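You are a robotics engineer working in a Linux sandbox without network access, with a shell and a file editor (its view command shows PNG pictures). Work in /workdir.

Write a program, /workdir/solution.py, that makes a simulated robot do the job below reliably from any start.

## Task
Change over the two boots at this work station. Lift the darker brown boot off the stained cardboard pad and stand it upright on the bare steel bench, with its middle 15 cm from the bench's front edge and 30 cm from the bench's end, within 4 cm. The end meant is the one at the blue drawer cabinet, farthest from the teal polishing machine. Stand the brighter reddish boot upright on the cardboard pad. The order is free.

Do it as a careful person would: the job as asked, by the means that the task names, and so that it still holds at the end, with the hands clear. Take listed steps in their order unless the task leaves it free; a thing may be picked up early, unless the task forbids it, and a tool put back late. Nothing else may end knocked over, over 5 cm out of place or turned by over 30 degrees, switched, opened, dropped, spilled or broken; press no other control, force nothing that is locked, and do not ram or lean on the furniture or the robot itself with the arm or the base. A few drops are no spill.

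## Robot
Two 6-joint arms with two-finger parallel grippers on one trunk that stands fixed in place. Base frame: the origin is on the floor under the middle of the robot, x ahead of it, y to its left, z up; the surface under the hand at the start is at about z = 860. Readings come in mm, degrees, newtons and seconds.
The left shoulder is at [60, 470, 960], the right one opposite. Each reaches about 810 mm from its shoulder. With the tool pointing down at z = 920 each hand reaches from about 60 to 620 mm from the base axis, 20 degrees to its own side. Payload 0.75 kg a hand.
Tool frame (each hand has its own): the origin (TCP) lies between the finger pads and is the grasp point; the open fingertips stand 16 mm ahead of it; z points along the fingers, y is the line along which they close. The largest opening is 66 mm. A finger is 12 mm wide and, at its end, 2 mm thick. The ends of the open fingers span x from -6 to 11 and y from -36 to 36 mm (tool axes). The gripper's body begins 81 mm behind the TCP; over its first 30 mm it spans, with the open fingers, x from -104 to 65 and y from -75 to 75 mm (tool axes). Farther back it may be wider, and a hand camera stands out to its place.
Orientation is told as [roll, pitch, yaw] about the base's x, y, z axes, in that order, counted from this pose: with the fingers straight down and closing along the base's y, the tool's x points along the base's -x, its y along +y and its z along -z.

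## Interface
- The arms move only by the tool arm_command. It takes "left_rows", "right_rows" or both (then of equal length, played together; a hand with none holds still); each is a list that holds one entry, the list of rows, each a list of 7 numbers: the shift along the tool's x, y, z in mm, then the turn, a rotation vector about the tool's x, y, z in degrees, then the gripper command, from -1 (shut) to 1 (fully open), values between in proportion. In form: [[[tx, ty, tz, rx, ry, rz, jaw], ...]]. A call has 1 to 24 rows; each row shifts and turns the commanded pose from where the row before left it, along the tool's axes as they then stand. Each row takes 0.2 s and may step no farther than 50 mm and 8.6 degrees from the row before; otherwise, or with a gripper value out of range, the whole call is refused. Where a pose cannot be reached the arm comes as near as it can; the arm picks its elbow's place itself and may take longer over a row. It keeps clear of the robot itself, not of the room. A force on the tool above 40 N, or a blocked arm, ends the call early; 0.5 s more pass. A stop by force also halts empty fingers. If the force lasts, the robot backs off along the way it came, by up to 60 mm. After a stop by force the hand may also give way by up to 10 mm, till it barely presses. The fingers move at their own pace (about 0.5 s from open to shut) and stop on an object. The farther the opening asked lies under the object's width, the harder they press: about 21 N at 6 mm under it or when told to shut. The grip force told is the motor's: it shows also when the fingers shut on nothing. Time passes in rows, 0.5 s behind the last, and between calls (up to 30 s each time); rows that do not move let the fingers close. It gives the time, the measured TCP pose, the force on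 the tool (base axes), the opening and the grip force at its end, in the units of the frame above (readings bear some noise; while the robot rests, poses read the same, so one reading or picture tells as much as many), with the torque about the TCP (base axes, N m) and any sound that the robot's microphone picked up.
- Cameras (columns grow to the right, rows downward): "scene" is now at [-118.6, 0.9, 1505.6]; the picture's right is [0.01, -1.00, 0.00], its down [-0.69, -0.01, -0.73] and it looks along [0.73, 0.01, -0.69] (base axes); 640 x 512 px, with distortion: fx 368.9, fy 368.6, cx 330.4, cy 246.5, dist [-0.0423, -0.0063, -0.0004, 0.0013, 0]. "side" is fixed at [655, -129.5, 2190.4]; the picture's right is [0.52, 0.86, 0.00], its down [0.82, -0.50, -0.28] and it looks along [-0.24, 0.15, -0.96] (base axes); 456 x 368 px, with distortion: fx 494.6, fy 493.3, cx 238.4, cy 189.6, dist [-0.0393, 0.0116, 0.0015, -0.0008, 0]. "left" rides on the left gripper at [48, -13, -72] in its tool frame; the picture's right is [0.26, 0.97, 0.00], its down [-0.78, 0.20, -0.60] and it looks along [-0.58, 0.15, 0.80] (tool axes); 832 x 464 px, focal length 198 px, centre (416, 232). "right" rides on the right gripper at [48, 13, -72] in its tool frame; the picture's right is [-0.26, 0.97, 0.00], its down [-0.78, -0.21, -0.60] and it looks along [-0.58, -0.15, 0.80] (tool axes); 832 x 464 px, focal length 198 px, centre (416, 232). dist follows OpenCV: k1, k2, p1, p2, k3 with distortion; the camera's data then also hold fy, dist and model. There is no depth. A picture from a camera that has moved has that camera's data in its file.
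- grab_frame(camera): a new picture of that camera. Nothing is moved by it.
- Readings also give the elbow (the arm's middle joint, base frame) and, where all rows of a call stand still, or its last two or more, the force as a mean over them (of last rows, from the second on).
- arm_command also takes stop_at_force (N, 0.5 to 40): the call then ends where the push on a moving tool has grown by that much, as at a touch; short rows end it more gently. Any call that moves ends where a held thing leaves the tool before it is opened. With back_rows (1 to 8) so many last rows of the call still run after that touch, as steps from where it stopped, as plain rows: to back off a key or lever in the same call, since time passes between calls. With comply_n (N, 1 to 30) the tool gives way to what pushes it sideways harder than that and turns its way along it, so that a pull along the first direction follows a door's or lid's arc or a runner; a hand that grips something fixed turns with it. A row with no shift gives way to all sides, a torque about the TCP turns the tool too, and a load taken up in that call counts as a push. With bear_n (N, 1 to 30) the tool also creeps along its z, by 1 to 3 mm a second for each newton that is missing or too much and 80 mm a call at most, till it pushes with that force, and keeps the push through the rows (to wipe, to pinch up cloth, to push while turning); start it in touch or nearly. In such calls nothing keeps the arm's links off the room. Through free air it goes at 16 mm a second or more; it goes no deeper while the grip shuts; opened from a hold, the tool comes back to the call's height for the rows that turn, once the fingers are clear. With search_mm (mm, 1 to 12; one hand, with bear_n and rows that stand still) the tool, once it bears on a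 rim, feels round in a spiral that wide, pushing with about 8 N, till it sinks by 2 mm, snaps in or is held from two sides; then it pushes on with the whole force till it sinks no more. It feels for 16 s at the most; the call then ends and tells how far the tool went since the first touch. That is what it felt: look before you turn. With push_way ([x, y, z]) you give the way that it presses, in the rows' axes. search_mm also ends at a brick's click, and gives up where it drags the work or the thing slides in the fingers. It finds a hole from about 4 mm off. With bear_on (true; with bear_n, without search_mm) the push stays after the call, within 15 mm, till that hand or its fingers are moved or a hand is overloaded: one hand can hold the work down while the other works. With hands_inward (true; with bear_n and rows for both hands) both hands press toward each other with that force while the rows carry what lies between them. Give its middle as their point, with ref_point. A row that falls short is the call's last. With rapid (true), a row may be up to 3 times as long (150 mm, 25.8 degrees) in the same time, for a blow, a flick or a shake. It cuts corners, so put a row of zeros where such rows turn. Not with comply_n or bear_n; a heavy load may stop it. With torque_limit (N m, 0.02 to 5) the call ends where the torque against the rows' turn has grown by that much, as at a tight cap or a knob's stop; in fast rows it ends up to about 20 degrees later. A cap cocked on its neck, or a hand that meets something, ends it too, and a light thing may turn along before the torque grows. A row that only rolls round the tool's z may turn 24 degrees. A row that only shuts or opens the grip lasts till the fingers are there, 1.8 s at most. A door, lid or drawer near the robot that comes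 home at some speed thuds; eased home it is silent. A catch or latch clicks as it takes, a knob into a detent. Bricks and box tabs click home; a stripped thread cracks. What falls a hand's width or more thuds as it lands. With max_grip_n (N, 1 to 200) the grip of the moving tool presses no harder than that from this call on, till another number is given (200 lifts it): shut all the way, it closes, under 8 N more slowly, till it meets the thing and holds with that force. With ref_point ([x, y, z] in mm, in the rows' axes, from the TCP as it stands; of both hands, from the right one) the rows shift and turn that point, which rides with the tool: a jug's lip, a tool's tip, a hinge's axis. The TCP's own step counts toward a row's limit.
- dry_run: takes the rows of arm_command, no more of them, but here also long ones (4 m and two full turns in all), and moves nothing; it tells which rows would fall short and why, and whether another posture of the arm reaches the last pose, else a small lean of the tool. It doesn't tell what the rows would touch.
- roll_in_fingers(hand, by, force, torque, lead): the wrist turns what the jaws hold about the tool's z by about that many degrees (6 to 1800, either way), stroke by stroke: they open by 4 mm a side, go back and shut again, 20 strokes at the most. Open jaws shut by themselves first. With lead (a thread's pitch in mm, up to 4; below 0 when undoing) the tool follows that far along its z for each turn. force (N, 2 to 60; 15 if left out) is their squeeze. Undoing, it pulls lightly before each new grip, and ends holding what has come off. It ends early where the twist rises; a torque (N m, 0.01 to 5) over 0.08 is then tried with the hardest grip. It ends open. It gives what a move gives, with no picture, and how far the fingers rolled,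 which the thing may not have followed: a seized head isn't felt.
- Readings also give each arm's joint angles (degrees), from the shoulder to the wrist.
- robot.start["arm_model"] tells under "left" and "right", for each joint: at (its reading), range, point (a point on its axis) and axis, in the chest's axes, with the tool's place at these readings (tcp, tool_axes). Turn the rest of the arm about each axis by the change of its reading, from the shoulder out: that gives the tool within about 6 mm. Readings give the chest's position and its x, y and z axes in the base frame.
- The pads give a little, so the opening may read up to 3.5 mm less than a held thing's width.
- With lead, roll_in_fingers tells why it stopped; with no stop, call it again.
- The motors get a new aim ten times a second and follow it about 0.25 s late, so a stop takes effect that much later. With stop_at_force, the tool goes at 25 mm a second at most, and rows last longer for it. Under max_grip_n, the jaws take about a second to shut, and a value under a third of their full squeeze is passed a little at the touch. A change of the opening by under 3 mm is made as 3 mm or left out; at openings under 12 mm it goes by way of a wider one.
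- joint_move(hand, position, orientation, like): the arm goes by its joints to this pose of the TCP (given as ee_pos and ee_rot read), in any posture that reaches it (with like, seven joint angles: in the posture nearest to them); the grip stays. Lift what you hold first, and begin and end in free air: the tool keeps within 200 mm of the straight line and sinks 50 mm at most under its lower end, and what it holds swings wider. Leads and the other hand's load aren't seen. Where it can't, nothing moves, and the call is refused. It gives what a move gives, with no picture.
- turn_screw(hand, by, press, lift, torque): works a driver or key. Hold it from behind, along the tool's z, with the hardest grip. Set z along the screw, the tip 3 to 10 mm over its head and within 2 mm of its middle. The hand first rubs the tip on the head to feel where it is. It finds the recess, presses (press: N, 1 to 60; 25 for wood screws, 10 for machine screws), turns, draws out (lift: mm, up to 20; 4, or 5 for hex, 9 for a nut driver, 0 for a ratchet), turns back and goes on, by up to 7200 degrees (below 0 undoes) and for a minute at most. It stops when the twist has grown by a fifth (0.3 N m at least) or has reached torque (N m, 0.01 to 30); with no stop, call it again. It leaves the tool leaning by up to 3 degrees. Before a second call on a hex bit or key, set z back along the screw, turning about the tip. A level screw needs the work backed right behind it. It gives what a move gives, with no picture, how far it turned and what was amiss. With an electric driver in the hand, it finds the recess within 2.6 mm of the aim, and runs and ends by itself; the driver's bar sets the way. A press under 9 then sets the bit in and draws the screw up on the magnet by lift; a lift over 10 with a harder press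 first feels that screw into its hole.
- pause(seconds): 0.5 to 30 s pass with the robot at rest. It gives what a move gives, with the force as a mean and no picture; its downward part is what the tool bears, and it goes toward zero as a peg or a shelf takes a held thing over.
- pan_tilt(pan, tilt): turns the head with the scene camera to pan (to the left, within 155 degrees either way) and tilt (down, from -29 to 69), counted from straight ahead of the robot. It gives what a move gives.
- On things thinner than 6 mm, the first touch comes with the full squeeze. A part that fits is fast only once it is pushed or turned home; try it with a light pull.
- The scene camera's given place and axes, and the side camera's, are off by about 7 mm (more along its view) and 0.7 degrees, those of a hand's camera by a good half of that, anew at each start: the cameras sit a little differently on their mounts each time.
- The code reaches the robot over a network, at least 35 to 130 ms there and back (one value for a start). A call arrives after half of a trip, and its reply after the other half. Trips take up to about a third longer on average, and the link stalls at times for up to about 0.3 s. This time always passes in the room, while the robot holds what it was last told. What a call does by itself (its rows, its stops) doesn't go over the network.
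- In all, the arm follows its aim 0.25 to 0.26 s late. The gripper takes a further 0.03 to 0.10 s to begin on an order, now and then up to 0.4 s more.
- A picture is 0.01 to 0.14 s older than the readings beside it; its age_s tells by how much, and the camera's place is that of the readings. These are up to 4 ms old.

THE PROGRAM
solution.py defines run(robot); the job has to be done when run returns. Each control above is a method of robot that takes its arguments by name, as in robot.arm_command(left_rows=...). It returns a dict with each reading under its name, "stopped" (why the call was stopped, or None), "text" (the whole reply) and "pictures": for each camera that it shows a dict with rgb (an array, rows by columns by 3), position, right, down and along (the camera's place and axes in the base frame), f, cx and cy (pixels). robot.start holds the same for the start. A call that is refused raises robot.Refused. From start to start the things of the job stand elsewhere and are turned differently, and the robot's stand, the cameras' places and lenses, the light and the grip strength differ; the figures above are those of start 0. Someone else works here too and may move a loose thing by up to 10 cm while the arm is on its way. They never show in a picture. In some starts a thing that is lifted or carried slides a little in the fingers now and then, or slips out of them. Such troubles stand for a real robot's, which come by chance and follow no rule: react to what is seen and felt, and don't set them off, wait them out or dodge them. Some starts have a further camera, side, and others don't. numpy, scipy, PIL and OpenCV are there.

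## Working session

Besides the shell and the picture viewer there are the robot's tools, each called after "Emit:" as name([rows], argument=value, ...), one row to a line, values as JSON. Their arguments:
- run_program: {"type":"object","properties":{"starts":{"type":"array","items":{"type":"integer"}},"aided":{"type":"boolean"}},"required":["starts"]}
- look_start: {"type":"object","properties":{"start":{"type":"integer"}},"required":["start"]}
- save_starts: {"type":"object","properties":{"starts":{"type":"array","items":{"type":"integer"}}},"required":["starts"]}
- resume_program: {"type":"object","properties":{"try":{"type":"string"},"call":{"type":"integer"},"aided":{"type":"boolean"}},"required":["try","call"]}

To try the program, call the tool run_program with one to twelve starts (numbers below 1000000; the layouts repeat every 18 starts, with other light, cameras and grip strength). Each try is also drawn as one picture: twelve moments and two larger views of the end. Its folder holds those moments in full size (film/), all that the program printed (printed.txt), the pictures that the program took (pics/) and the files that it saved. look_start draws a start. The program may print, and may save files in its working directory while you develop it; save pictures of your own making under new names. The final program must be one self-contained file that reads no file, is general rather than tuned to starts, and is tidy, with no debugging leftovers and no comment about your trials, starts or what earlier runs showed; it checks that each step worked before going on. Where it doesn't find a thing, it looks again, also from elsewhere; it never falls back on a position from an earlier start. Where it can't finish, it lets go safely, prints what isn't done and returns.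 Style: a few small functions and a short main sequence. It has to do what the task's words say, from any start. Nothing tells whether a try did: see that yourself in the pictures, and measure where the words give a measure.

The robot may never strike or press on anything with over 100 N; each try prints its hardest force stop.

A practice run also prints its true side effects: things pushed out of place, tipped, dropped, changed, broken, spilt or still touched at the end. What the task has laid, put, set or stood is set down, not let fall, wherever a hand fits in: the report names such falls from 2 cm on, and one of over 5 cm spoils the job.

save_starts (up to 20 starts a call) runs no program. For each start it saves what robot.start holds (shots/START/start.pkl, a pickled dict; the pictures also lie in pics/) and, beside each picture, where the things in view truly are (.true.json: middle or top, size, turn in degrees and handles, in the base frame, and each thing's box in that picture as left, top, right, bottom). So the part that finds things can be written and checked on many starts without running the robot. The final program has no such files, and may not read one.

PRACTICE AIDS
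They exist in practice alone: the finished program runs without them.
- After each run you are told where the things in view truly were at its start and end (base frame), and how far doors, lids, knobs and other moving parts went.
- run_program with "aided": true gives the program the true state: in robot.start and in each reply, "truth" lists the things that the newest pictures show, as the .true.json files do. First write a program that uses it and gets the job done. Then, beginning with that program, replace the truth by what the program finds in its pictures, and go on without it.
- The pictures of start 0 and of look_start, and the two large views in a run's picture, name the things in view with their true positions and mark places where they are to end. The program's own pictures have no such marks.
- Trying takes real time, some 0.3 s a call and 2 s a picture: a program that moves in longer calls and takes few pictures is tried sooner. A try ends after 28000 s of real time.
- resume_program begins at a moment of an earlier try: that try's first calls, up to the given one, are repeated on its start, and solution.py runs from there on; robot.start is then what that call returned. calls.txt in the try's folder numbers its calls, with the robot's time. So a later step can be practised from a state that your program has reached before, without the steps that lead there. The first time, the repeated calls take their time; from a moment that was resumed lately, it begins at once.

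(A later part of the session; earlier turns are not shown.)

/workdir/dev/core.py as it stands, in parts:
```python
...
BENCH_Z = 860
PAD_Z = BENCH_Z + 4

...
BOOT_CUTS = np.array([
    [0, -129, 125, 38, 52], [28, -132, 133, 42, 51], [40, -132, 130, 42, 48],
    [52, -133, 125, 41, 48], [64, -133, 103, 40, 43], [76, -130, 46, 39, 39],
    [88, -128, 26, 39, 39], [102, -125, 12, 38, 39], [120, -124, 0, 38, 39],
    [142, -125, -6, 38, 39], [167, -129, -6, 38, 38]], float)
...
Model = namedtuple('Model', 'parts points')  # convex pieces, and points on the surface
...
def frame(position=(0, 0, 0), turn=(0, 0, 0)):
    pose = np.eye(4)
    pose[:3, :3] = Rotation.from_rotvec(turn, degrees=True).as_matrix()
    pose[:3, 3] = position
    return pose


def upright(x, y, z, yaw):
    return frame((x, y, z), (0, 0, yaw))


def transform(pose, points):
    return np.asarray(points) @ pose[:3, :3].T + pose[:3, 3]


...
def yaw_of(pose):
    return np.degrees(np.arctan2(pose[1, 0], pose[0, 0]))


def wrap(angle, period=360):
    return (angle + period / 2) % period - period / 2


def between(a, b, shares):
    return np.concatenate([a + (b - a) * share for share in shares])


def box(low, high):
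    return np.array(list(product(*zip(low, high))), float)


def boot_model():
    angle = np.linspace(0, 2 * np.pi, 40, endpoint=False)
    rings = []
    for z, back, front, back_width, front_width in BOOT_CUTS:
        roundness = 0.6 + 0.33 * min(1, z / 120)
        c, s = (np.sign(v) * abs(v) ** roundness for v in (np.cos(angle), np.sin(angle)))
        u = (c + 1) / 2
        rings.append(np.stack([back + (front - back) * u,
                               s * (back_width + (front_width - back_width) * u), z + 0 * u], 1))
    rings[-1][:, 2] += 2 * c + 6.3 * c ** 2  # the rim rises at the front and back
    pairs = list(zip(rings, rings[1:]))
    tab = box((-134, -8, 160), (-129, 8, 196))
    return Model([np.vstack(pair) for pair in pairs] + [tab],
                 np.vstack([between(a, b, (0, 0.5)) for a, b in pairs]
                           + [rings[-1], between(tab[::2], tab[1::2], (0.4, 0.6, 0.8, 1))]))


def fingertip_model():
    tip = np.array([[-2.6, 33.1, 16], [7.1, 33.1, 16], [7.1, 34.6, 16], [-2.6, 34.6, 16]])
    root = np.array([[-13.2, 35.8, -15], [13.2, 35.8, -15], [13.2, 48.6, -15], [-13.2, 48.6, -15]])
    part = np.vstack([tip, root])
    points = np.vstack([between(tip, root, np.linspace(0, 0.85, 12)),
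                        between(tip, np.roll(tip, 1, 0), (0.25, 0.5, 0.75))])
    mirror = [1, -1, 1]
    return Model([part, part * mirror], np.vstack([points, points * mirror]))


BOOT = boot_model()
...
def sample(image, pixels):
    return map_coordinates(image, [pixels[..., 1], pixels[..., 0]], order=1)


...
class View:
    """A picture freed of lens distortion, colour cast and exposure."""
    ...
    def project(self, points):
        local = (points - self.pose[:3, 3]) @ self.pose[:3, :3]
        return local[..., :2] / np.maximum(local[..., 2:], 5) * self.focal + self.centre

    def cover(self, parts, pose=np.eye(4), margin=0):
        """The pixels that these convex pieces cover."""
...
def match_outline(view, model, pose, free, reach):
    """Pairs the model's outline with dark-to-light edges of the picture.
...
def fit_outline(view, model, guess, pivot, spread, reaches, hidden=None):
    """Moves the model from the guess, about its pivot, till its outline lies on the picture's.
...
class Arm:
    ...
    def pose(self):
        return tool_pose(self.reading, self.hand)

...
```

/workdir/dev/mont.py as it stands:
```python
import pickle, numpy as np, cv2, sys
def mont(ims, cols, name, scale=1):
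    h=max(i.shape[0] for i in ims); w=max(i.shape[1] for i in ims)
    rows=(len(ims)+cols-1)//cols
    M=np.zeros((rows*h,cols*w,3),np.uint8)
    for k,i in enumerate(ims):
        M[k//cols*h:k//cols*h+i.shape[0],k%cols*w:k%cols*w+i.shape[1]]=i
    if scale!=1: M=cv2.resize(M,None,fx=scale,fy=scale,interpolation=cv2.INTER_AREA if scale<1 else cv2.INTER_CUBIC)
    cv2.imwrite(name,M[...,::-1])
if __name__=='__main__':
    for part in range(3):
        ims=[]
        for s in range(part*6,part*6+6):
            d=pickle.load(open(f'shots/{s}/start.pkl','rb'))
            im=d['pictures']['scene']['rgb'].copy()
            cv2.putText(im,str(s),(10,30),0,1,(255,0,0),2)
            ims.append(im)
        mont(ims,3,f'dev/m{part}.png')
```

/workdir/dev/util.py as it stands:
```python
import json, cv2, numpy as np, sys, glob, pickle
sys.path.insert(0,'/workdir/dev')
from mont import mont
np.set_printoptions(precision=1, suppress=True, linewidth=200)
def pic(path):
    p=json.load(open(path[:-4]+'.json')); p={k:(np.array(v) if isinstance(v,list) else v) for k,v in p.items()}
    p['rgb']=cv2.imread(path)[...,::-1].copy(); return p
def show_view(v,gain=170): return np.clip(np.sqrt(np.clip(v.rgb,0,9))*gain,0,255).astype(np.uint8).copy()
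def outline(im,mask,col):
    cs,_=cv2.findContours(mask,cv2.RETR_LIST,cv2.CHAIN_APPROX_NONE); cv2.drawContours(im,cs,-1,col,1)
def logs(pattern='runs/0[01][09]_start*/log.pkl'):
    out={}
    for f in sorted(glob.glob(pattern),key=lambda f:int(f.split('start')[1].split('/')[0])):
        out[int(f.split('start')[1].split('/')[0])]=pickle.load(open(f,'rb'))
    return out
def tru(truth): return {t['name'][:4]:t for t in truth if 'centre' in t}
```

View /workdir/dev/a.png

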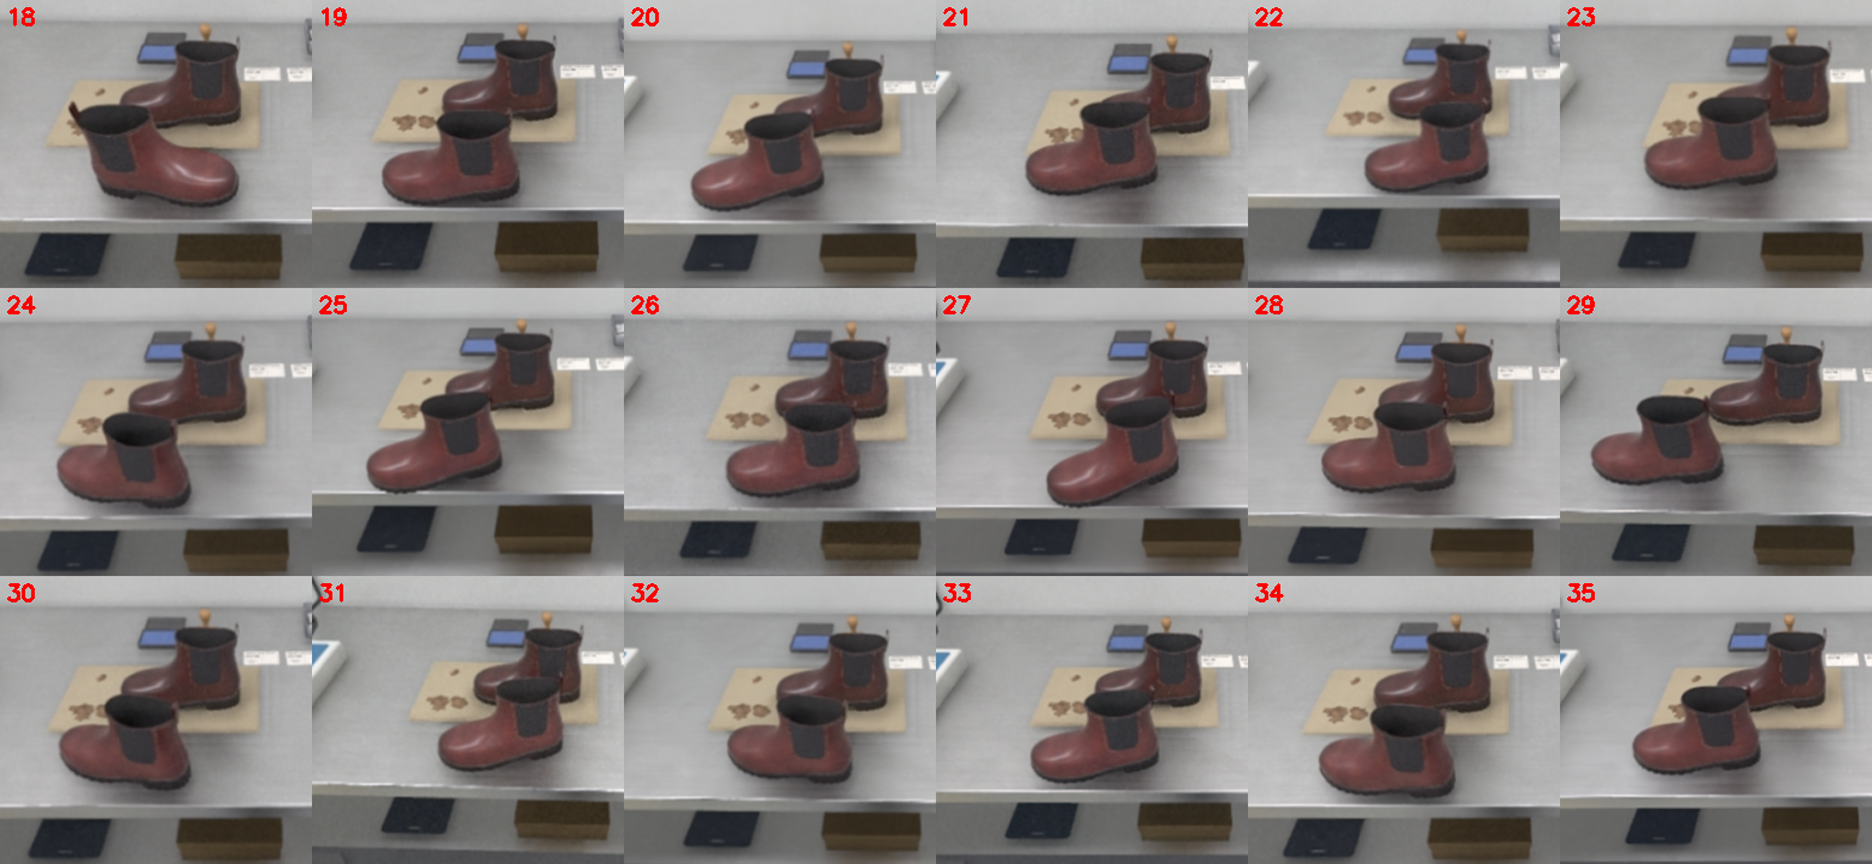

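```bash
cd /workdir && cat > dev/survey.py <<'E'


# ---------------------------------------------------------------- the survey

def top_view(view, xs, ys):
    """The picture as it lies on the bench top: rows along xs, columns along ys."""
    ground = np.stack(np.broadcast_arrays(xs[:, None], ys, BENCH_Z), -1)
    pixels = view.project(ground).astype(np.float32)
    return cv2.remap(view.rgb, pixels, None, cv2.INTER_LINEAR)


def fit_standing(view, guess, hidden, reaches=(8, 6, 4, 3, 2)):
    return fit_outline(view, BOOT, guess, np.zeros(3), (20, 20, 0, 0, 0, 15), reaches, hidden)


def find_boot(view, hidden):
    """Tries the boot's shape all over the bench, and fits it where it covers the most leather."""
    red, green, _ = np.moveaxis(view.rgb, 2, 0)
    evidence = (green < 0.5) * (1.0 + (red > 1.3 * green))
    evidence = cv2.GaussianBlur(np.where(hidden, 0.7, evidence), (0, 0), 1.5)
    places = np.array(list(product(range(250, 800, 15), range(-500, 650, 15), [BENCH_Z])))
    fits = []
    for yaw in range(0, 360, 20):
        shape = transform(upright(0, 0, 0, yaw), BOOT.points[::11] * [0.95, 0.85, 1])
        score = sample(evidence, view.project(places[:, None] + shape)).mean(1)
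        if score.max() > 0.9:
            fits.append(fit_standing(view, upright(*places[score.argmax()], yaw), hidden))
    return max(fits, key=lambda fit: fit[1], default=(None, 0))


def find_boots(view):
    """The poses of the dark and of the reddish boot, or None."""
    nothing = np.zeros(view.light.shape, np.uint8)
    first, _ = find_boot(view, nothing)
    if first is None:
        return None
    second, _ = find_boot(view, view.cover(BOOT.parts, first, 2))
    if second is None:
        return None
    found = []
    for boot, other in ((first, second), (second, first)):
        hidden = view.cover(BOOT.parts, other, 2)
        boot, share = fit_standing(view, boot, hidden)
        colours = view.rgb[view.cover(BOOT.parts, boot) > hidden]
        found.append((np.percentile(colours[:, 0] - colours[:, 1], 75), share, boot))
    return sorted(found, key=lambda entry: entry[0])


def find_pad(view):
    """The pad's pose, x along its length, and its half length and half width, or None."""
    xs, ys = np.arange(200, 900, 2.0), np.arange(-500, 800, 2.0)
    red, green, blue = np.moveaxis(top_view(view, xs, ys), 2, 0)
    tan = ((green > 0.6) & (blue < 0.87 * green) & (red < 1.25 * green)).astype(np.uint8)
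    count, labels, stats, _ = cv2.connectedComponentsWithStats(cv2.morphologyEx(tan, cv2.MORPH_OPEN, np.ones((3, 3))))
    pieces = [label for label in range(1, count) if stats[label, cv2.CC_STAT_AREA] > 400]
    if not pieces:
        return None
    rows, columns = np.nonzero(np.isin(labels, pieces))
    (x, y), size, yaw = cv2.minAreaRect(np.float32([xs[rows], ys[columns]]).T)
    return upright(x, y, PAD_Z, yaw + 90 * (size[1] > size[0])), np.sort(size)[::-1] / 2
E
cat > dev/t9.py <<'E'
import time
from util import *
exec(open('dev/core.py').read()+open('dev/survey.py').read())
for s,L in logs().items():
    _,p,t=[l for l in L if l[0]=='survey'][0]; v=View(p); T=tru(t); t0=time.time()
    f=find_boots(v); out=''
    for (c,sh,b),n in zip(f,('dark','redd')):
        out+=f" {n} col {c:.3f} sh {sh:.2f} {b[:2,3]-T[n]['centre'][:2]} {wrap(yaw_of(b)-T[n]['yaw']):.1f}"
    pad,half=find_pad(v)
    print(s,out,'pad',pad[:2,3]-T['stai']['centre'][:2],'%.1f'%wrap(yaw_of(pad)-90,180),half*2,'%.1fs'%(time.time()-t0))
E
python3 dev/t9.py
```

```text
18  dark col 0.113 sh 0.87 [30.   9.7] 0.6 redd col 0.196 sh 0.86 [20.7 11.2] -0.4 pad [27.2 14. ] -0.7 [458.5 231. ] 1.2s
19  dark col 0.108 sh 0.65 [-16.8  -3.2] 2.3 redd col 0.176 sh 0.65 [-16.4 -12.6] -8.6 pad [-9.4 -7. ] 0.4 [435.3 220. ] 1.2s
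20  dark col 0.109 sh 0.87 [ 0.9 20.6] 2.5 redd col 0.193 sh 0.97 [-2.6 17.7] -1.0 pad [-0.1 21.1] 0.3 [449.7 222.2] 1.1s
21  dark col 0.098 sh 0.86 [ -7.2 -16.1] 2.7 redd col 0.185 sh 0.71 [ -9.2 -24.1] -9.0 pad [ -3. -21.] -0.0 [438. 218.] 1.2s
22  dark col 0.111 sh 0.91 [17.7 11.1] 2.9 redd col 0.190 sh 0.98 [6.4 8.5] -1.2 pad [15.4 12.1] -0.5 [457.9 230.9] 1.2s
23  dark col 0.105 sh 0.80 [33.9 -4.6] 1.9 redd col 0.189 sh 0.89 [17.1  0.6] -0.5 pad [27.  0.] -0.0 [464. 238.] 1.1s
24  dark col 0.110 sh 0.88 [-6.2 -4. ] 3.3 redd col 0.165 sh 0.89 [ -7.4 -10.5] -2.9 pad [-6.  -5.6] 0.9 [442.3 218.3] 1.1s
25  dark col 0.106 sh 0.86 [-11.  10.] 3.0 redd col 0.188 sh 0.94 [-8.9  5.4] -2.0 pad [-11.  10.] -0.0 [448. 222.] 1.2s
26  dark col 0.106 sh 0.89 [10.9  7.8] 1.8 redd col 0.193 sh 0.90 [6.9 5.1] -2.0 pad [12.  9.] -0.0 [450. 228.] 1.2s
27  dark col 0.106 sh 0.91 [ 14.2 -10.6] 2.6 redd col 0.204 sh 0.83 [  8.4 -12.4] 0.2 pad [ 16. -14.] -0.0 [444. 228.] 1.2s
28  dark col 0.106 sh 0.90 [-3.3 -1.7] 1.1 redd col 0.193 sh 0.84 [-4.  -2.2] -2.1 pad [-1.9 -1.3] -0.7 [447.9 224.7] 1.2s
29  dark col 0.108 sh 0.89 [-2.5 10.3] 0.1 redd col 0.168 sh 0.96 [-1.4  9.8] -2.1 pad [-3.3 12. ] -1.6 [453.8 222.7] 1.2s
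30  dark col 0.106 sh 0.87 [-5.1  7.1] 1.9 redd col 0.162 sh 0.91 [-6.1  2.5] -2.6 pad [-4.  7.] -0.0 [442. 220.] 1.2s
31  dark col 0.101 sh 0.89 [28.6 -3.7] -0.1 redd col 0.205 sh 0.97 [21.6 -1.6] -3.3 pad [29.2 -1.9] -1.5 [457.4 233.5] 1.2s
32  dark col 0.105 sh 0.90 [-3.2  6.2] 1.3 redd col 0.171 sh 0.85 [-2.4  5.5] -3.1 pad [-1.1  5.5] -0.9 [446.9 223.8] 1.1s
33  dark col 0.104 sh 0.89 [11.7  4. ] 1.7 redd col 0.193 sh 0.96 [6.5 3.3] -1.9 pad [10.8  5. ] -0.4 [451.4 228.2] 1.1s
34  dark col 0.110 sh 0.91 [-8.6  5.5] 2.2 redd col 0.173 sh 0.87 [-9.1  2.9] -1.4 pad [-9.  6.] -0.0 [448. 222.] 1.2s
35  dark col 0.114 sh 0.88 [7.3 4.5] 2.7 redd col 0.181 sh 0.87 [ 0.6 -1.5] -3.1 pad [8.2 2.7] 0.4 [446. 225.] 1.1s
```

```bash
cd /workdir && cat > dev/t10.py <<'E'
from util import *
exec(open('dev/core.py').read()+open('dev/survey.py').read())
ims=[]
A=logs()
for s in (19,21,23,18):
    _,p,t=[l for l in A[s] if l[0]=='survey'][0]; v=View(p); T=tru(t)
    f=find_boots(v); K=4
    im=cv2.resize(np.clip(v.rgb**.8*200,0,255).astype(np.uint8),None,fx=K,fy=K,interpolation=cv2.INTER_CUBIC)
    for (c,sh,b),(c2,sh2,o) in zip(f,f[::-1]):
        free=np.float32(v.cover(BOOT.parts,o,2)==0)
        pts,ed,n,tr=match_outline(v,BOOT,b,free,2)
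        for q in v.project(transform(b,pts)): cv2.circle(im,tuple(np.int32((q+.5)*K)),1,(0,255,0),-1)
        for q in ed: cv2.circle(im,tuple(np.int32((q+.5)*K)),1,(255,255,0),-1)
    ims.append(im[150*K:330*K,150*K:370*K])
mont(ims,2,'dev/a.png',1)
E
python3 dev/t10.py
```

```text
(no output)
```

View /workdir/dev/a.png

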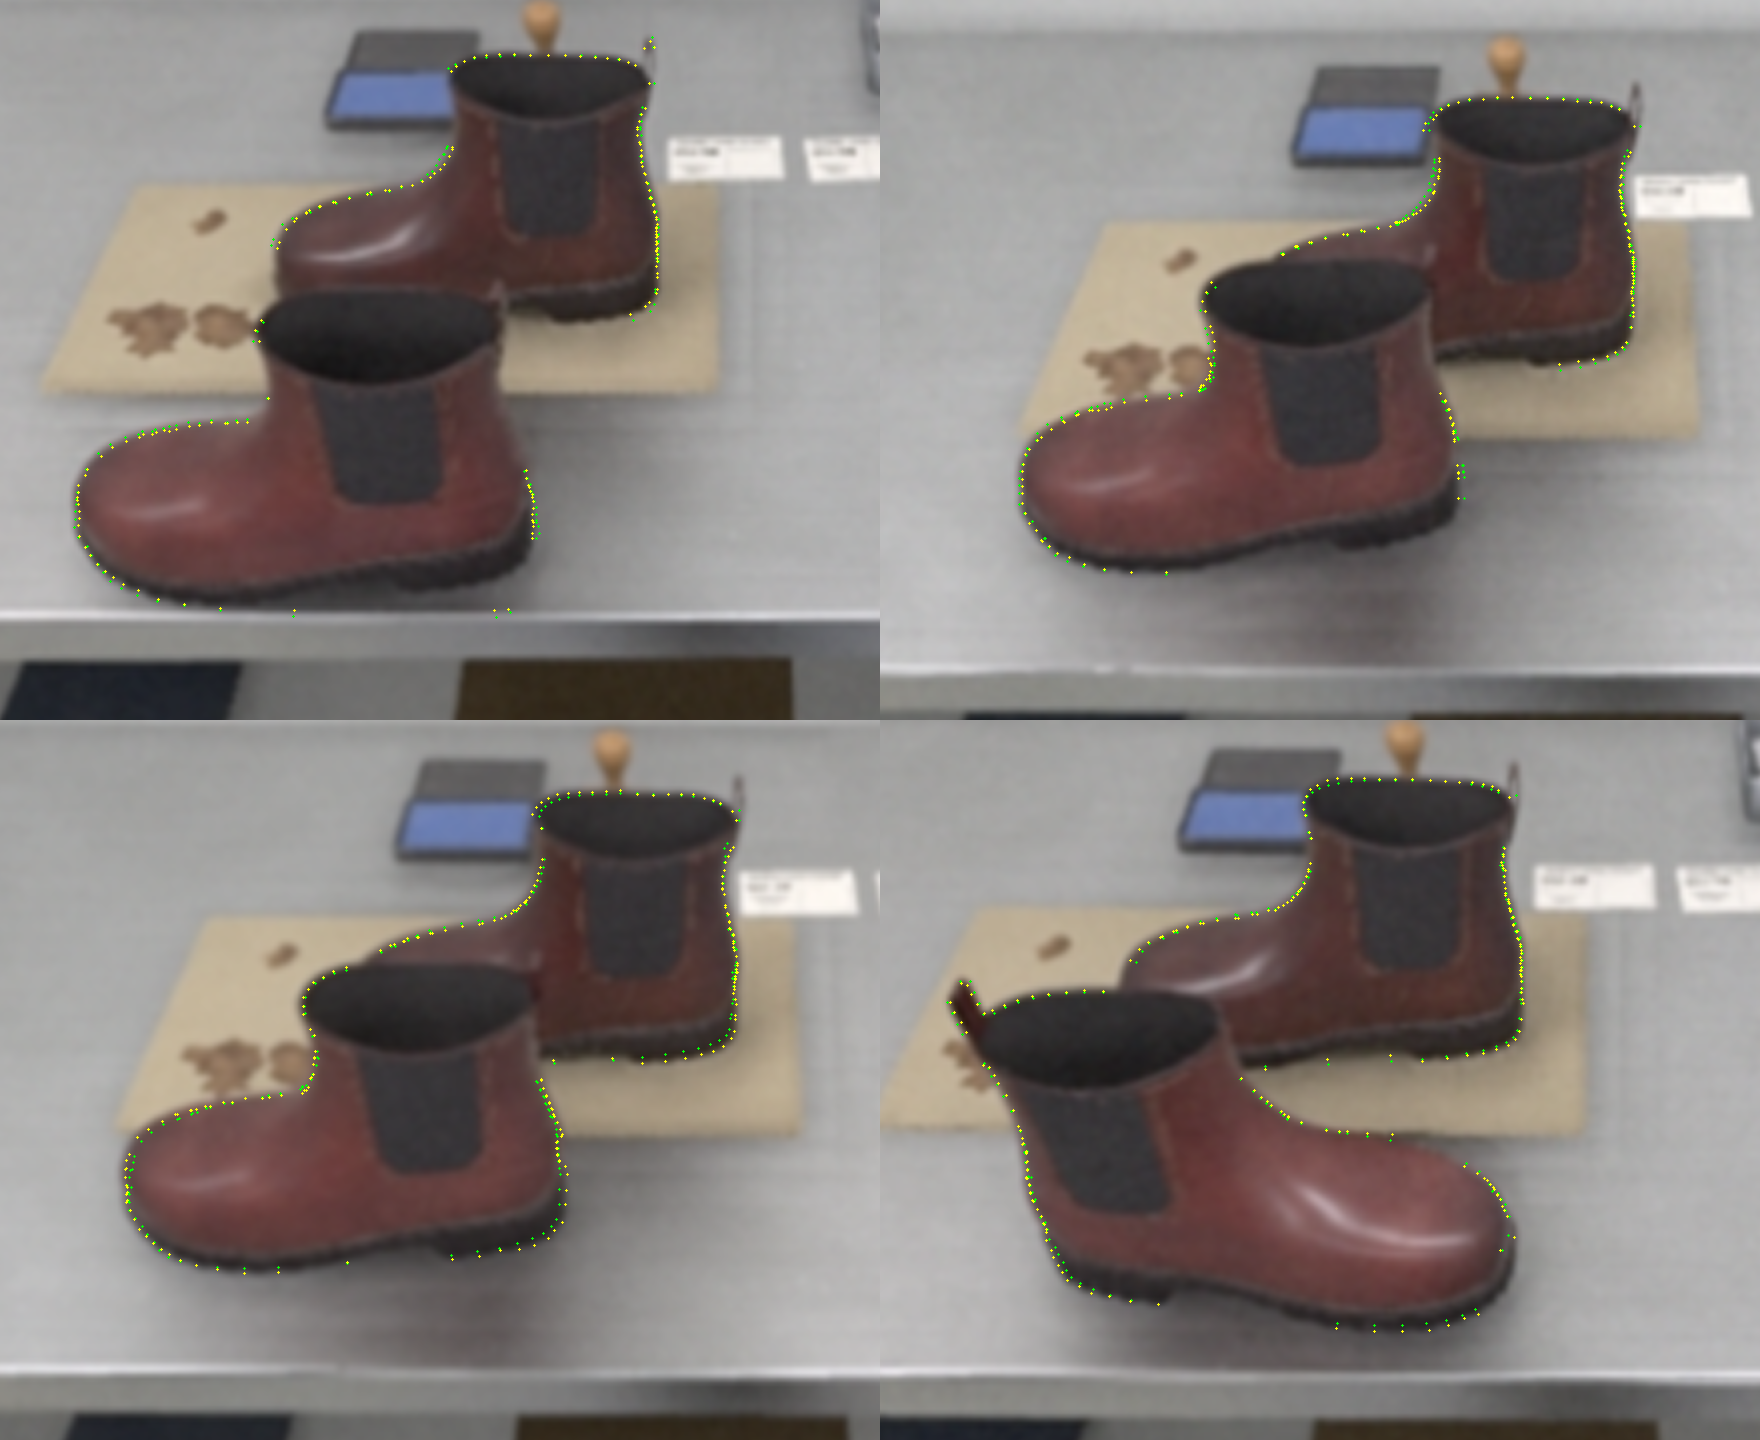

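```bash
cd /workdir && python3 - <<'E'
s=open('dev/core.py').read()
old=s[s.index('def boot_model():'):s.index('def fingertip_model():')]
new='''def boot_model():
    angle = np.pi * np.r_[0:1:21j][:-1]
    angle = np.r_[angle, angle + np.pi]
    angle += 0.2 * np.sin(2 * angle)  # more points along the flat sides
    rings = []
    for z, back, front, back_width, front_width in BOOT_CUTS:
        roundness = 0.6 + 0.33 * min(1, z / 120)
        c, s = (np.sign(v) * abs(v) ** roundness for v in (np.cos(angle), np.sin(angle)))
        u = (c + 1) / 2
        rings.append(np.stack([back + (front - back) * u,
                               s * (back_width + (front_width - back_width) * u), z + 0 * u], 1))
    rings[-1][:, 2] += 2 * c + 6.3 * c ** 2  # the rim rises at the front and back
    pairs = list(zip(rings, rings[1:]))
    tab = box((-134, -8, 160), (-129, 8, 196))
    points = np.vstack([between(a, b, (0, 0.5)) for a, b in pairs]
                       + [rings[-1], between(tab[::2], tab[1::2], (0.4, 0.6, 0.8, 1))])
    arch = (abs(points[:, 0] + 15) < 45) & (points[:, 2] < 52)  # hollow, unlike the convex pieces
    return Model([np.vstack(pair) for pair in pairs] + [tab], points[~arch])


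'''
s=s.replace(old,new).replace('''    angle = np.pi * np.r_[0:1:21j][:-1]
    angle = np.r_[angle, angle + np.pi]
''','''    angle = np.linspace(0, 2 * np.pi, 48, endpoint=False)
''')
open('dev/core.py','w').write(s)
s=open('dev/survey.py').read()
s=s.replace('''    return fit_outline(view, BOOT, guess, np.zeros(3), (20, 20, 0, 0, 0, 15), reaches, hidden)
''','''    """Fits an upright boot, and slides it along the line of sight onto the bench."""
    boot, share = fit_outline(view, BOOT, guess, np.zeros(3), (20, 20, 12, 0, 0, 15), reaches, hidden)
    sight = boot[:3, 3] - view.pose[:3, 3]
    return frame(sight * (BENCH_Z - boot[2, 3]) / sight[2]) @ boot, share
''')
s+='''

def find_edge(view, way):
    """The bench's first edge in the direction way: its outward normal and its offset along that."""
    across, along = np.arange(-100, 300, 2.0), np.arange(-130, 130, 4.0)
    best = None
    for yaw in np.arange(way - 8, way + 8.1, 0.5):
        pass
'''
s=s[:s.index('\n\ndef find_edge')]
open('dev/survey.py','w').write(s)
E
python3 dev/t9.py
cat > dev/t11.py <<'E'
from util import *
exec(open('dev/core.py').read()+open('dev/survey.py').read())
ims=[]
import matplotlib; matplotlib.use('Agg'); import matplotlib.pyplot as plt
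fig,ax=plt.subplots(2,1,figsize=(14,10))
for s,L in logs().items():
    _,p,t=[l for l in L if l[0]=='survey'][0]; v=View(p); T=tru(t); pad,_=find_pad(v)
    xs=np.arange(-400,0,2.); im=top_view(v,xs+pad[0,3],np.arange(-600,-300,4.)+pad[1,3]); ax[0].plot(xs,im[...,1].mean(1))
    ys=np.arange(-800,-400,2.); im=top_view(v,np.arange(-250,50,4.)+pad[0,3],ys+pad[1,3]); ax[1].plot(ys,im[...,1].mean(0))
plt.savefig('dev/a.png')
E
python3 dev/t11.py
```

```text
18  dark col 0.113 sh 0.92 [27.8 10.7] 0.6 redd col 0.196 sh 0.88 [19.2 10. ] -1.1 pad [27.2 14. ] -0.7 [458.5 231. ] 1.3s
19  dark col 0.107 sh 0.92 [-9.  -5.9] 2.4 redd col 0.175 sh 0.73 [-12.7 -11.5] -5.7 pad [-9.4 -7. ] 0.4 [435.3 220. ] 1.3s
20  dark col 0.108 sh 0.89 [ 1.1 20.3] 2.6 redd col 0.193 sh 1.00 [-2.4 17.7] -0.9 pad [-0.1 21.1] 0.3 [449.7 222.2] 1.3s
21  dark col 0.094 sh 0.91 [ -2.5 -18.6] 2.7 redd col 0.186 sh 0.98 [ -0.5 -21.4] -2.1 pad [ -3. -21.] -0.0 [438. 218.] 1.2s
22  dark col 0.111 sh 0.91 [16.2 11.3] 1.5 redd col 0.190 sh 0.95 [5.6 8.1] -0.8 pad [15.4 12.1] -0.5 [457.9 230.9] 1.3s
23  dark col 0.106 sh 0.91 [27.6 -2.1] 1.8 redd col 0.189 sh 0.99 [15.6  0.2] -1.9 pad [27.  0.] -0.0 [464. 238.] 1.3s
24  dark col 0.110 sh 0.90 [-4.4 -4.3] 3.6 redd col 0.165 sh 0.97 [-5.4 -9.2] -1.3 pad [-6.  -5.6] 0.9 [442.3 218.3] 1.2s
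25  dark col 0.106 sh 0.91 [-7.8  9.1] 2.4 redd col 0.187 sh 0.98 [-8.1  5.4] -1.1 pad [-11.  10.] -0.0 [448. 222.] 1.3s
26  dark col 0.106 sh 0.90 [10.8  8. ] 1.7 redd col 0.193 sh 0.95 [6.7 5. ] -1.8 pad [12.  9.] -0.0 [450. 228.] 1.3s
27  dark col 0.106 sh 0.89 [ 15.7 -10.9] 2.4 redd col 0.204 sh 0.96 [  9.5 -12.5] -1.1 pad [ 16. -14.] -0.0 [444. 228.] 1.3s
28  dark col 0.106 sh 0.92 [-2.3 -2.2] 1.2 redd col 0.193 sh 0.87 [-4.7 -2.7] -1.7 pad [-1.9 -1.3] -0.7 [447.9 224.7] 1.3s
29  dark col 0.108 sh 0.90 [-1.7  9.8] 0.5 redd col 0.168 sh 0.97 [-1.5  9.8] -2.1 pad [-3.3 12. ] -1.6 [453.8 222.7] 1.4s
30  dark col 0.106 sh 0.92 [-3.3  7. ] 2.5 redd col 0.162 sh 0.98 [-4.4  3.3] -1.3 pad [-4.  7.] -0.0 [442. 220.] 1.3s
31  dark col 0.102 sh 0.89 [27.  -3.1] -0.3 redd col 0.205 sh 1.00 [21.2 -1.4] -3.6 pad [29.2 -1.9] -1.5 [457.4 233.5] 1.4s
32  dark col 0.105 sh 0.94 [-1.6  5.6] 1.3 redd col 0.170 sh 0.85 [-2.7  5.1] -2.7 pad [-1.1  5.5] -0.9 [446.9 223.8] 1.3s
33  dark col 0.104 sh 0.90 [10.9  4.3] 1.5 redd col 0.193 sh 0.97 [6.2 3.2] -2.1 pad [10.8  5. ] -0.4 [451.4 228.2] 1.3s
34  dark col 0.110 sh 0.91 [-8.3  5.5] 2.4 redd col 0.173 sh 0.85 [-9.   2.8] -1.4 pad [-9.  6.] -0.0 [448. 222.] 1.3s
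35  dark col 0.113 sh 0.88 [8.1 4. ] 2.7 redd col 0.181 sh 0.99 [ 3.5 -0.4] -0.8 pad [8.2 2.7] 0.4 [446. 225.] 1.4sTraceback (most recent call last):
  File "/workdir/dev/t11.py", line 4, in <module>
    import matplotlib; matplotlib.use('Agg'); import matplotlib.pyplot as plt
    ^^^^^^^^^^^^^^^^^
ModuleNotFoundError: No module named 'matplotlib'
```

```bash
cd /workdir && cat > dev/t11.py <<'E'
from util import *
exec(open('dev/core.py').read()+open('dev/survey.py').read())
P=np.full((1000,1600,3),255,np.uint8)
rng=np.random.default_rng(0)
for s,L in logs().items():
    _,p,t=[l for l in L if l[0]=='survey'][0]; v=View(p); T=tru(t); pad,_=find_pad(v); col=rng.integers(0,200,3).tolist()
    xs=np.arange(-400,0,2.); im=top_view(v,xs+pad[0,3],np.arange(-560,-400,4.)+pad[1,3]); g=im[...,1].mean(1)
    cv2.polylines(P,[np.int32(np.c_[(xs+400)*4,490-g*380])],False,col)
    ys=np.arange(-800,-400,2.); im=top_view(v,np.arange(-200,-40,4.)+pad[0,3],ys+pad[1,3]); g=im[...,1].mean(0)
    cv2.polylines(P,[np.int32(np.c_[(ys+800)*4,990-g*380])],False,col)
cv2.line(P,(440,0),(440,500),(0,0,255)); cv2.line(P,(480,500),(480,1000),(0,0,255))
for y in (490,110,990,610): cv2.line(P,(0,y),(1600,y),(200,200,200))
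cv2.imwrite('dev/a.png',P)
E
python3 dev/t11.py
```

```text
(no output)
```

View /workdir/dev/a.png

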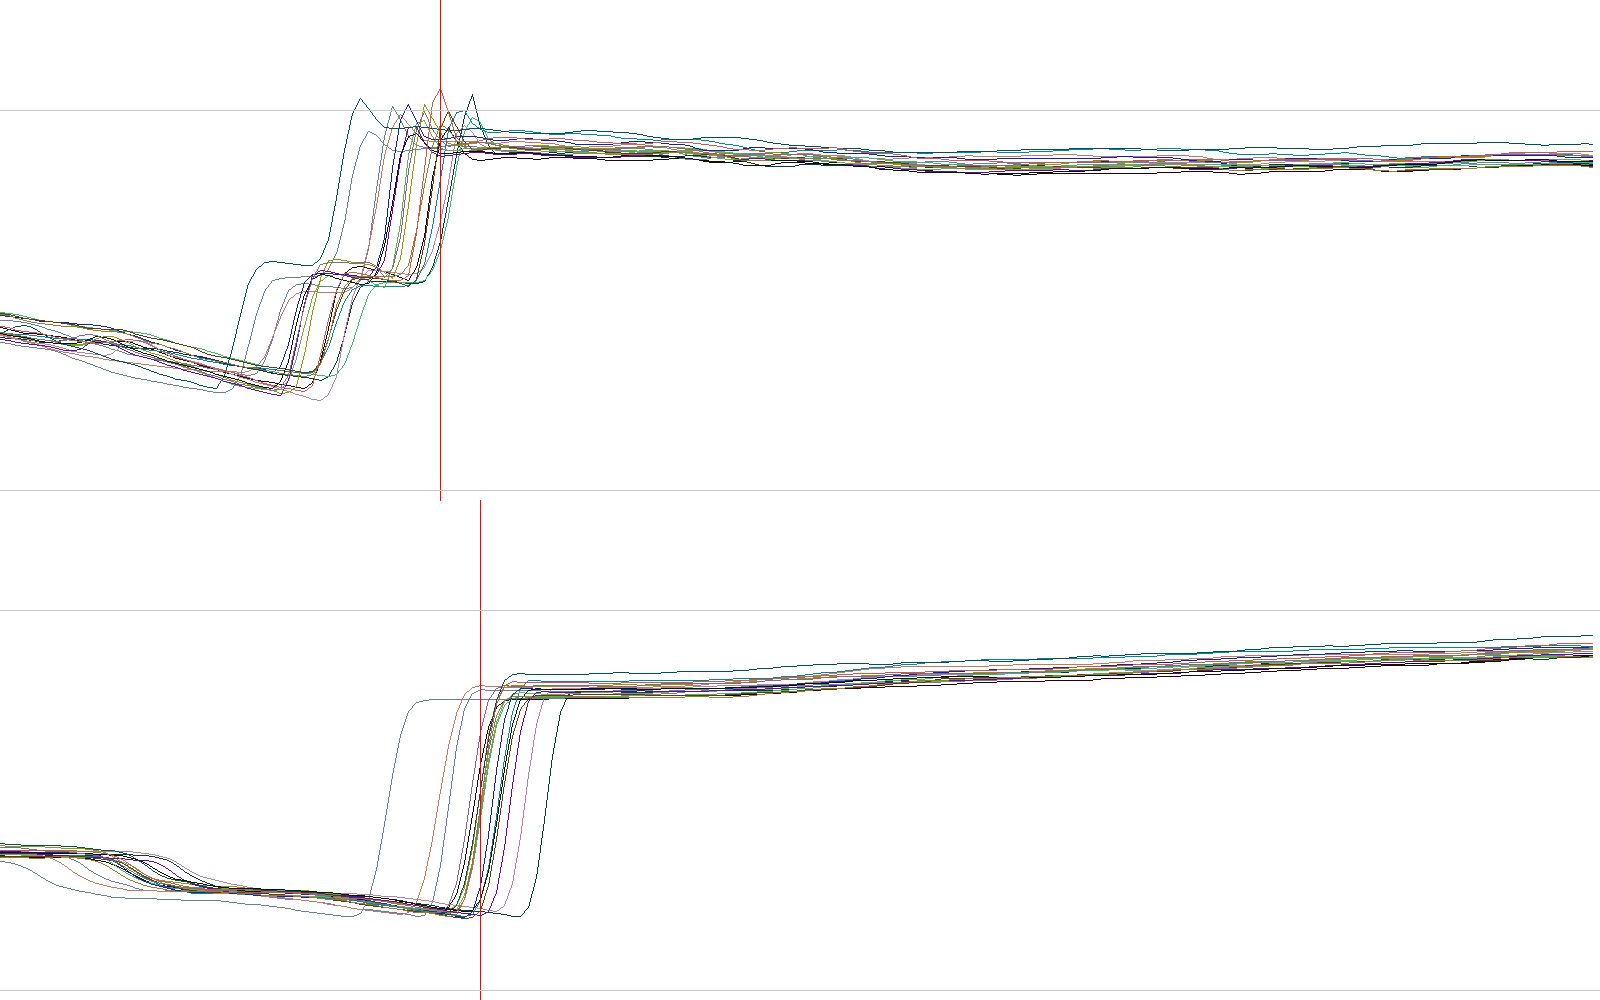

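```bash
cd /workdir && cat >> dev/survey.py <<'E'


def find_edge(view, image, origin, way, half_length):
    """The first straight line, going from origin in about that way, at which the image darkens.

    Gives a pose on the line with x along the way, or None.
    """
    steps = np.arange(0, 640, 2.0)
    grid = np.stack(np.broadcast_arrays(steps[:, None], np.linspace(-half_length, half_length, 60), 0), -1)
    lines = []
    for yaw in np.arange(way - 10, way + 10.1, 0.25):
        axes = upright(*origin, BENCH_Z, yaw)
        level = sample(image, view.project(transform(axes, grid)))
        drop = np.median(level[:-4] - level[4:], axis=1)
        first = np.argmax(drop > 0.15)
        peak = first + np.argmax(drop[first:first + 6])
        lines.append((drop[peak], axes @ frame((steps[peak + 2], 0, 0))))
    drop, line = max(lines, key=lambda line: line[0])
    return line if drop > 0.15 else None


def find_bench(view):
    """The bench's frame, or None: origin at its front corner by the blue cabinet, y along its front."""
    red, green, blue = np.moveaxis(view.rgb, 2, 0)
    front = find_edge(view, green, (700, -100), 180, 300)
    if front is None:
        return None
    front = front @ frame((-EDGE_ROUNDING, 0, 0), (0, 0, 180))
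    end = find_edge(view, np.minimum(red - blue, 0), transform(front, (170, 0, 0))[:2], yaw_of(front) - 90, 130)
    if end is None:
        return None
    return front @ frame((0, (np.linalg.inv(front) @ end)[1, 3], 0))
E
sed -i 's/^PAD_Z = BENCH_Z + 4$/PAD_Z = BENCH_Z + 4\nEDGE_ROUNDING = 4  # the rounded front edge looks this much nearer than it is/' dev/core.py
cat > dev/t12.py <<'E'
import time
from util import *
exec(open('dev/core.py').read()+open('dev/survey.py').read())
for s,L in logs().items():
  for tag in ('survey','end'):
    _,p,t=[l for l in L if l[0]==tag][0]; v=View(p); T=tru(t); t0=time.time()
    b=find_bench(v); f=find_boots(v); c=np.array(T['stai']['centre'][:2])+(-290,-680)
    print(s,'%.1fs'%(time.time()-t0),'corner err',b[:2,3]-c,'yaw %.1f'%yaw_of(b),'rel err',[(np.linalg.inv(b)@x[2])[:2,3]-(T[n]['centre'][:2]-c) for x,n in zip(f,('dark','redd'))])
E
python3 dev/t12.py
```

```text
Traceback (most recent call last):
  File "/workdir/dev/t12.py", line 8, in <module>
    print(s,'%.1fs'%(time.time()-t0),'corner err',b[:2,3]-c,'yaw %.1f'%yaw_of(b),'rel err',[(np.linalg.inv(b)@x[2])[:2,3]-(T[n]['centre'][:2]-c) for x,n in zip(f,('dark','redd'))])
                                                  ~^^^^^^
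TypeError: 'NoneType' object is not subscriptable
```

```bash
cd /workdir && cat > dev/t13.py <<'E'
from util import *
exec(open('dev/core.py').read()+open('dev/survey.py').read())
ims=[]
for s,L in list(logs().items())[:6]:
    _,p,t=[l for l in L if l[0]=='survey'][0]; v=View(p)
    im=top_view(v,np.arange(900,200,-2.),np.arange(-100,-800,-2.)); ims.append(np.clip(im*220,0,255).astype(np.uint8))
    print(find_edge(v,v.rgb[...,1],(700,-100),180,300)[:2,3]); print(im[200,170:230:6].round(2).tolist())
mont(ims,3,'dev/a.png',1.3)
E
python3 dev/t13.py
```

```text
[312.  -98.3]
[[0.7200000286102295, 0.7400000095367432, 0.75], [0.15000000596046448, 0.1899999976158142, 0.27000001072883606], [0.14000000059604645, 0.20000000298023224, 0.30000001192092896], [0.15000000596046448, 0.2199999988079071, 0.3400000035762787], [0.1599999964237213, 0.23000000417232513, 0.3799999952316284], [0.1599999964237213, 0.23999999463558197, 0.38999998569488525], [0.20999999344348907, 0.3100000023841858, 0.5], [0.20000000298023224, 0.30000001192092896, 0.5], [0.2199999988079071, 0.3199999928474426, 0.5099999904632568], [0.20999999344348907, 0.3100000023841858, 0.5199999809265137]]
[ 342.  -101.6]
[[0.5199999809265137, 0.5400000214576721, 0.5799999833106995], [0.14000000059604645, 0.1899999976158142, 0.2800000011920929], [0.14000000059604645, 0.1899999976158142, 0.28999999165534973], [0.14000000059604645, 0.20999999344348907, 0.33000001311302185], [0.20999999344348907, 0.3100000023841858, 0.49000000953674316], [0.20000000298023224, 0.30000001192092896, 0.49000000953674316], [0.20999999344348907, 0.30000001192092896, 0.49000000953674316], [0.1899999976158142, 0.27000001072883606, 0.4300000071525574], [0.2800000011920929, 0.3199999928474426, 0.41999998688697815], [0.33000001311302185, 0.36000001430511475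, 0.4399999976158142]]
[ 294.1 -107.1]
[[0.7799999713897705, 0.7799999713897705, 0.7900000214576721], [0.7799999713897705, 0.7799999713897705, 0.7799999713897705], [0.7599999904632568, 0.7699999809265137, 0.7699999809265137], [0.699999988079071, 0.7099999785423279, 0.7300000190734863], [0.14000000059604645, 0.1899999976158142, 0.2800000011920929], [0.14000000059604645, 0.20000000298023224, 0.3100000023841858], [0.15000000596046448, 0.2199999988079071, 0.36000001430511475], [0.15000000596046448, 0.23000000417232513, 0.3700000047683716], [0.1599999964237213, 0.23999999463558197, 0.3799999952316284], [0.15000000596046448, 0.23000000417232513, 0.38999998569488525]]
[298.  -98.2]
[[0.8199999928474426, 0.8199999928474426, 0.8199999928474426], [0.8299999833106995, 0.8299999833106995, 0.8399999737739563], [0.800000011920929, 0.8100000023841858, 0.8100000023841858], [0.800000011920929, 0.800000011920929, 0.8100000023841858], [0.800000011920929, 0.800000011920929, 0.800000011920929], [0.7900000214576721, 0.7900000214576721, 0.800000011920929], [0.28999999165534973, 0.33000001311302185, 0.4000000059604645], [0.14000000059604645, 0.1899999976158142, 0.3100000023841858], [0.14000000059604645, 0.20000000298023224, 0.3400000035762787], [0.1599999964237213, 0.23000000417232513, 0.3799999952316284]]
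[ 348.  -103.1]
[[0.7699999809265137, 0.7799999713897705, 0.7900000214576721], [0.20999999344348907, 0.25, 0.3199999928474426], [0.15000000596046448, 0.20000000298023224, 0.30000001192092896], [0.15000000596046448, 0.2199999988079071, 0.3400000035762787], [0.20000000298023224, 0.30000001192092896, 0.47999998927116394], [0.1599999964237213, 0.25, 0.4300000071525574], [0.1899999976158142, 0.2800000011920929, 0.4699999988079071], [0.17000000178813934, 0.25999999046325684, 0.4300000071525574], [0.17000000178813934, 0.23000000417232513, 0.3400000035762787], [0.4099999964237213, 0.4300000071525574, 0.5099999904632568]]
[ 304. -100.]
[[0.7900000214576721, 0.7900000214576721, 0.7699999809265137], [0.7799999713897705, 0.7699999809265137, 0.7599999904632568], [0.7699999809265137, 0.7699999809265137, 0.7599999904632568], [0.7799999713897705, 0.7699999809265137, 0.7599999904632568], [0.7699999809265137, 0.7699999809265137, 0.7599999904632568], [0.7699999809265137, 0.7699999809265137, 0.7699999809265137], [0.7799999713897705, 0.7699999809265137, 0.7699999809265137], [0.38999998569488525, 0.4099999964237213, 0.46000000834465027], [0.12999999523162842, 0.18000000715255737, 0.2800000011920929], [0.12999999523162842, 0.1899999976158142, 0.30000001192092896]]
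```

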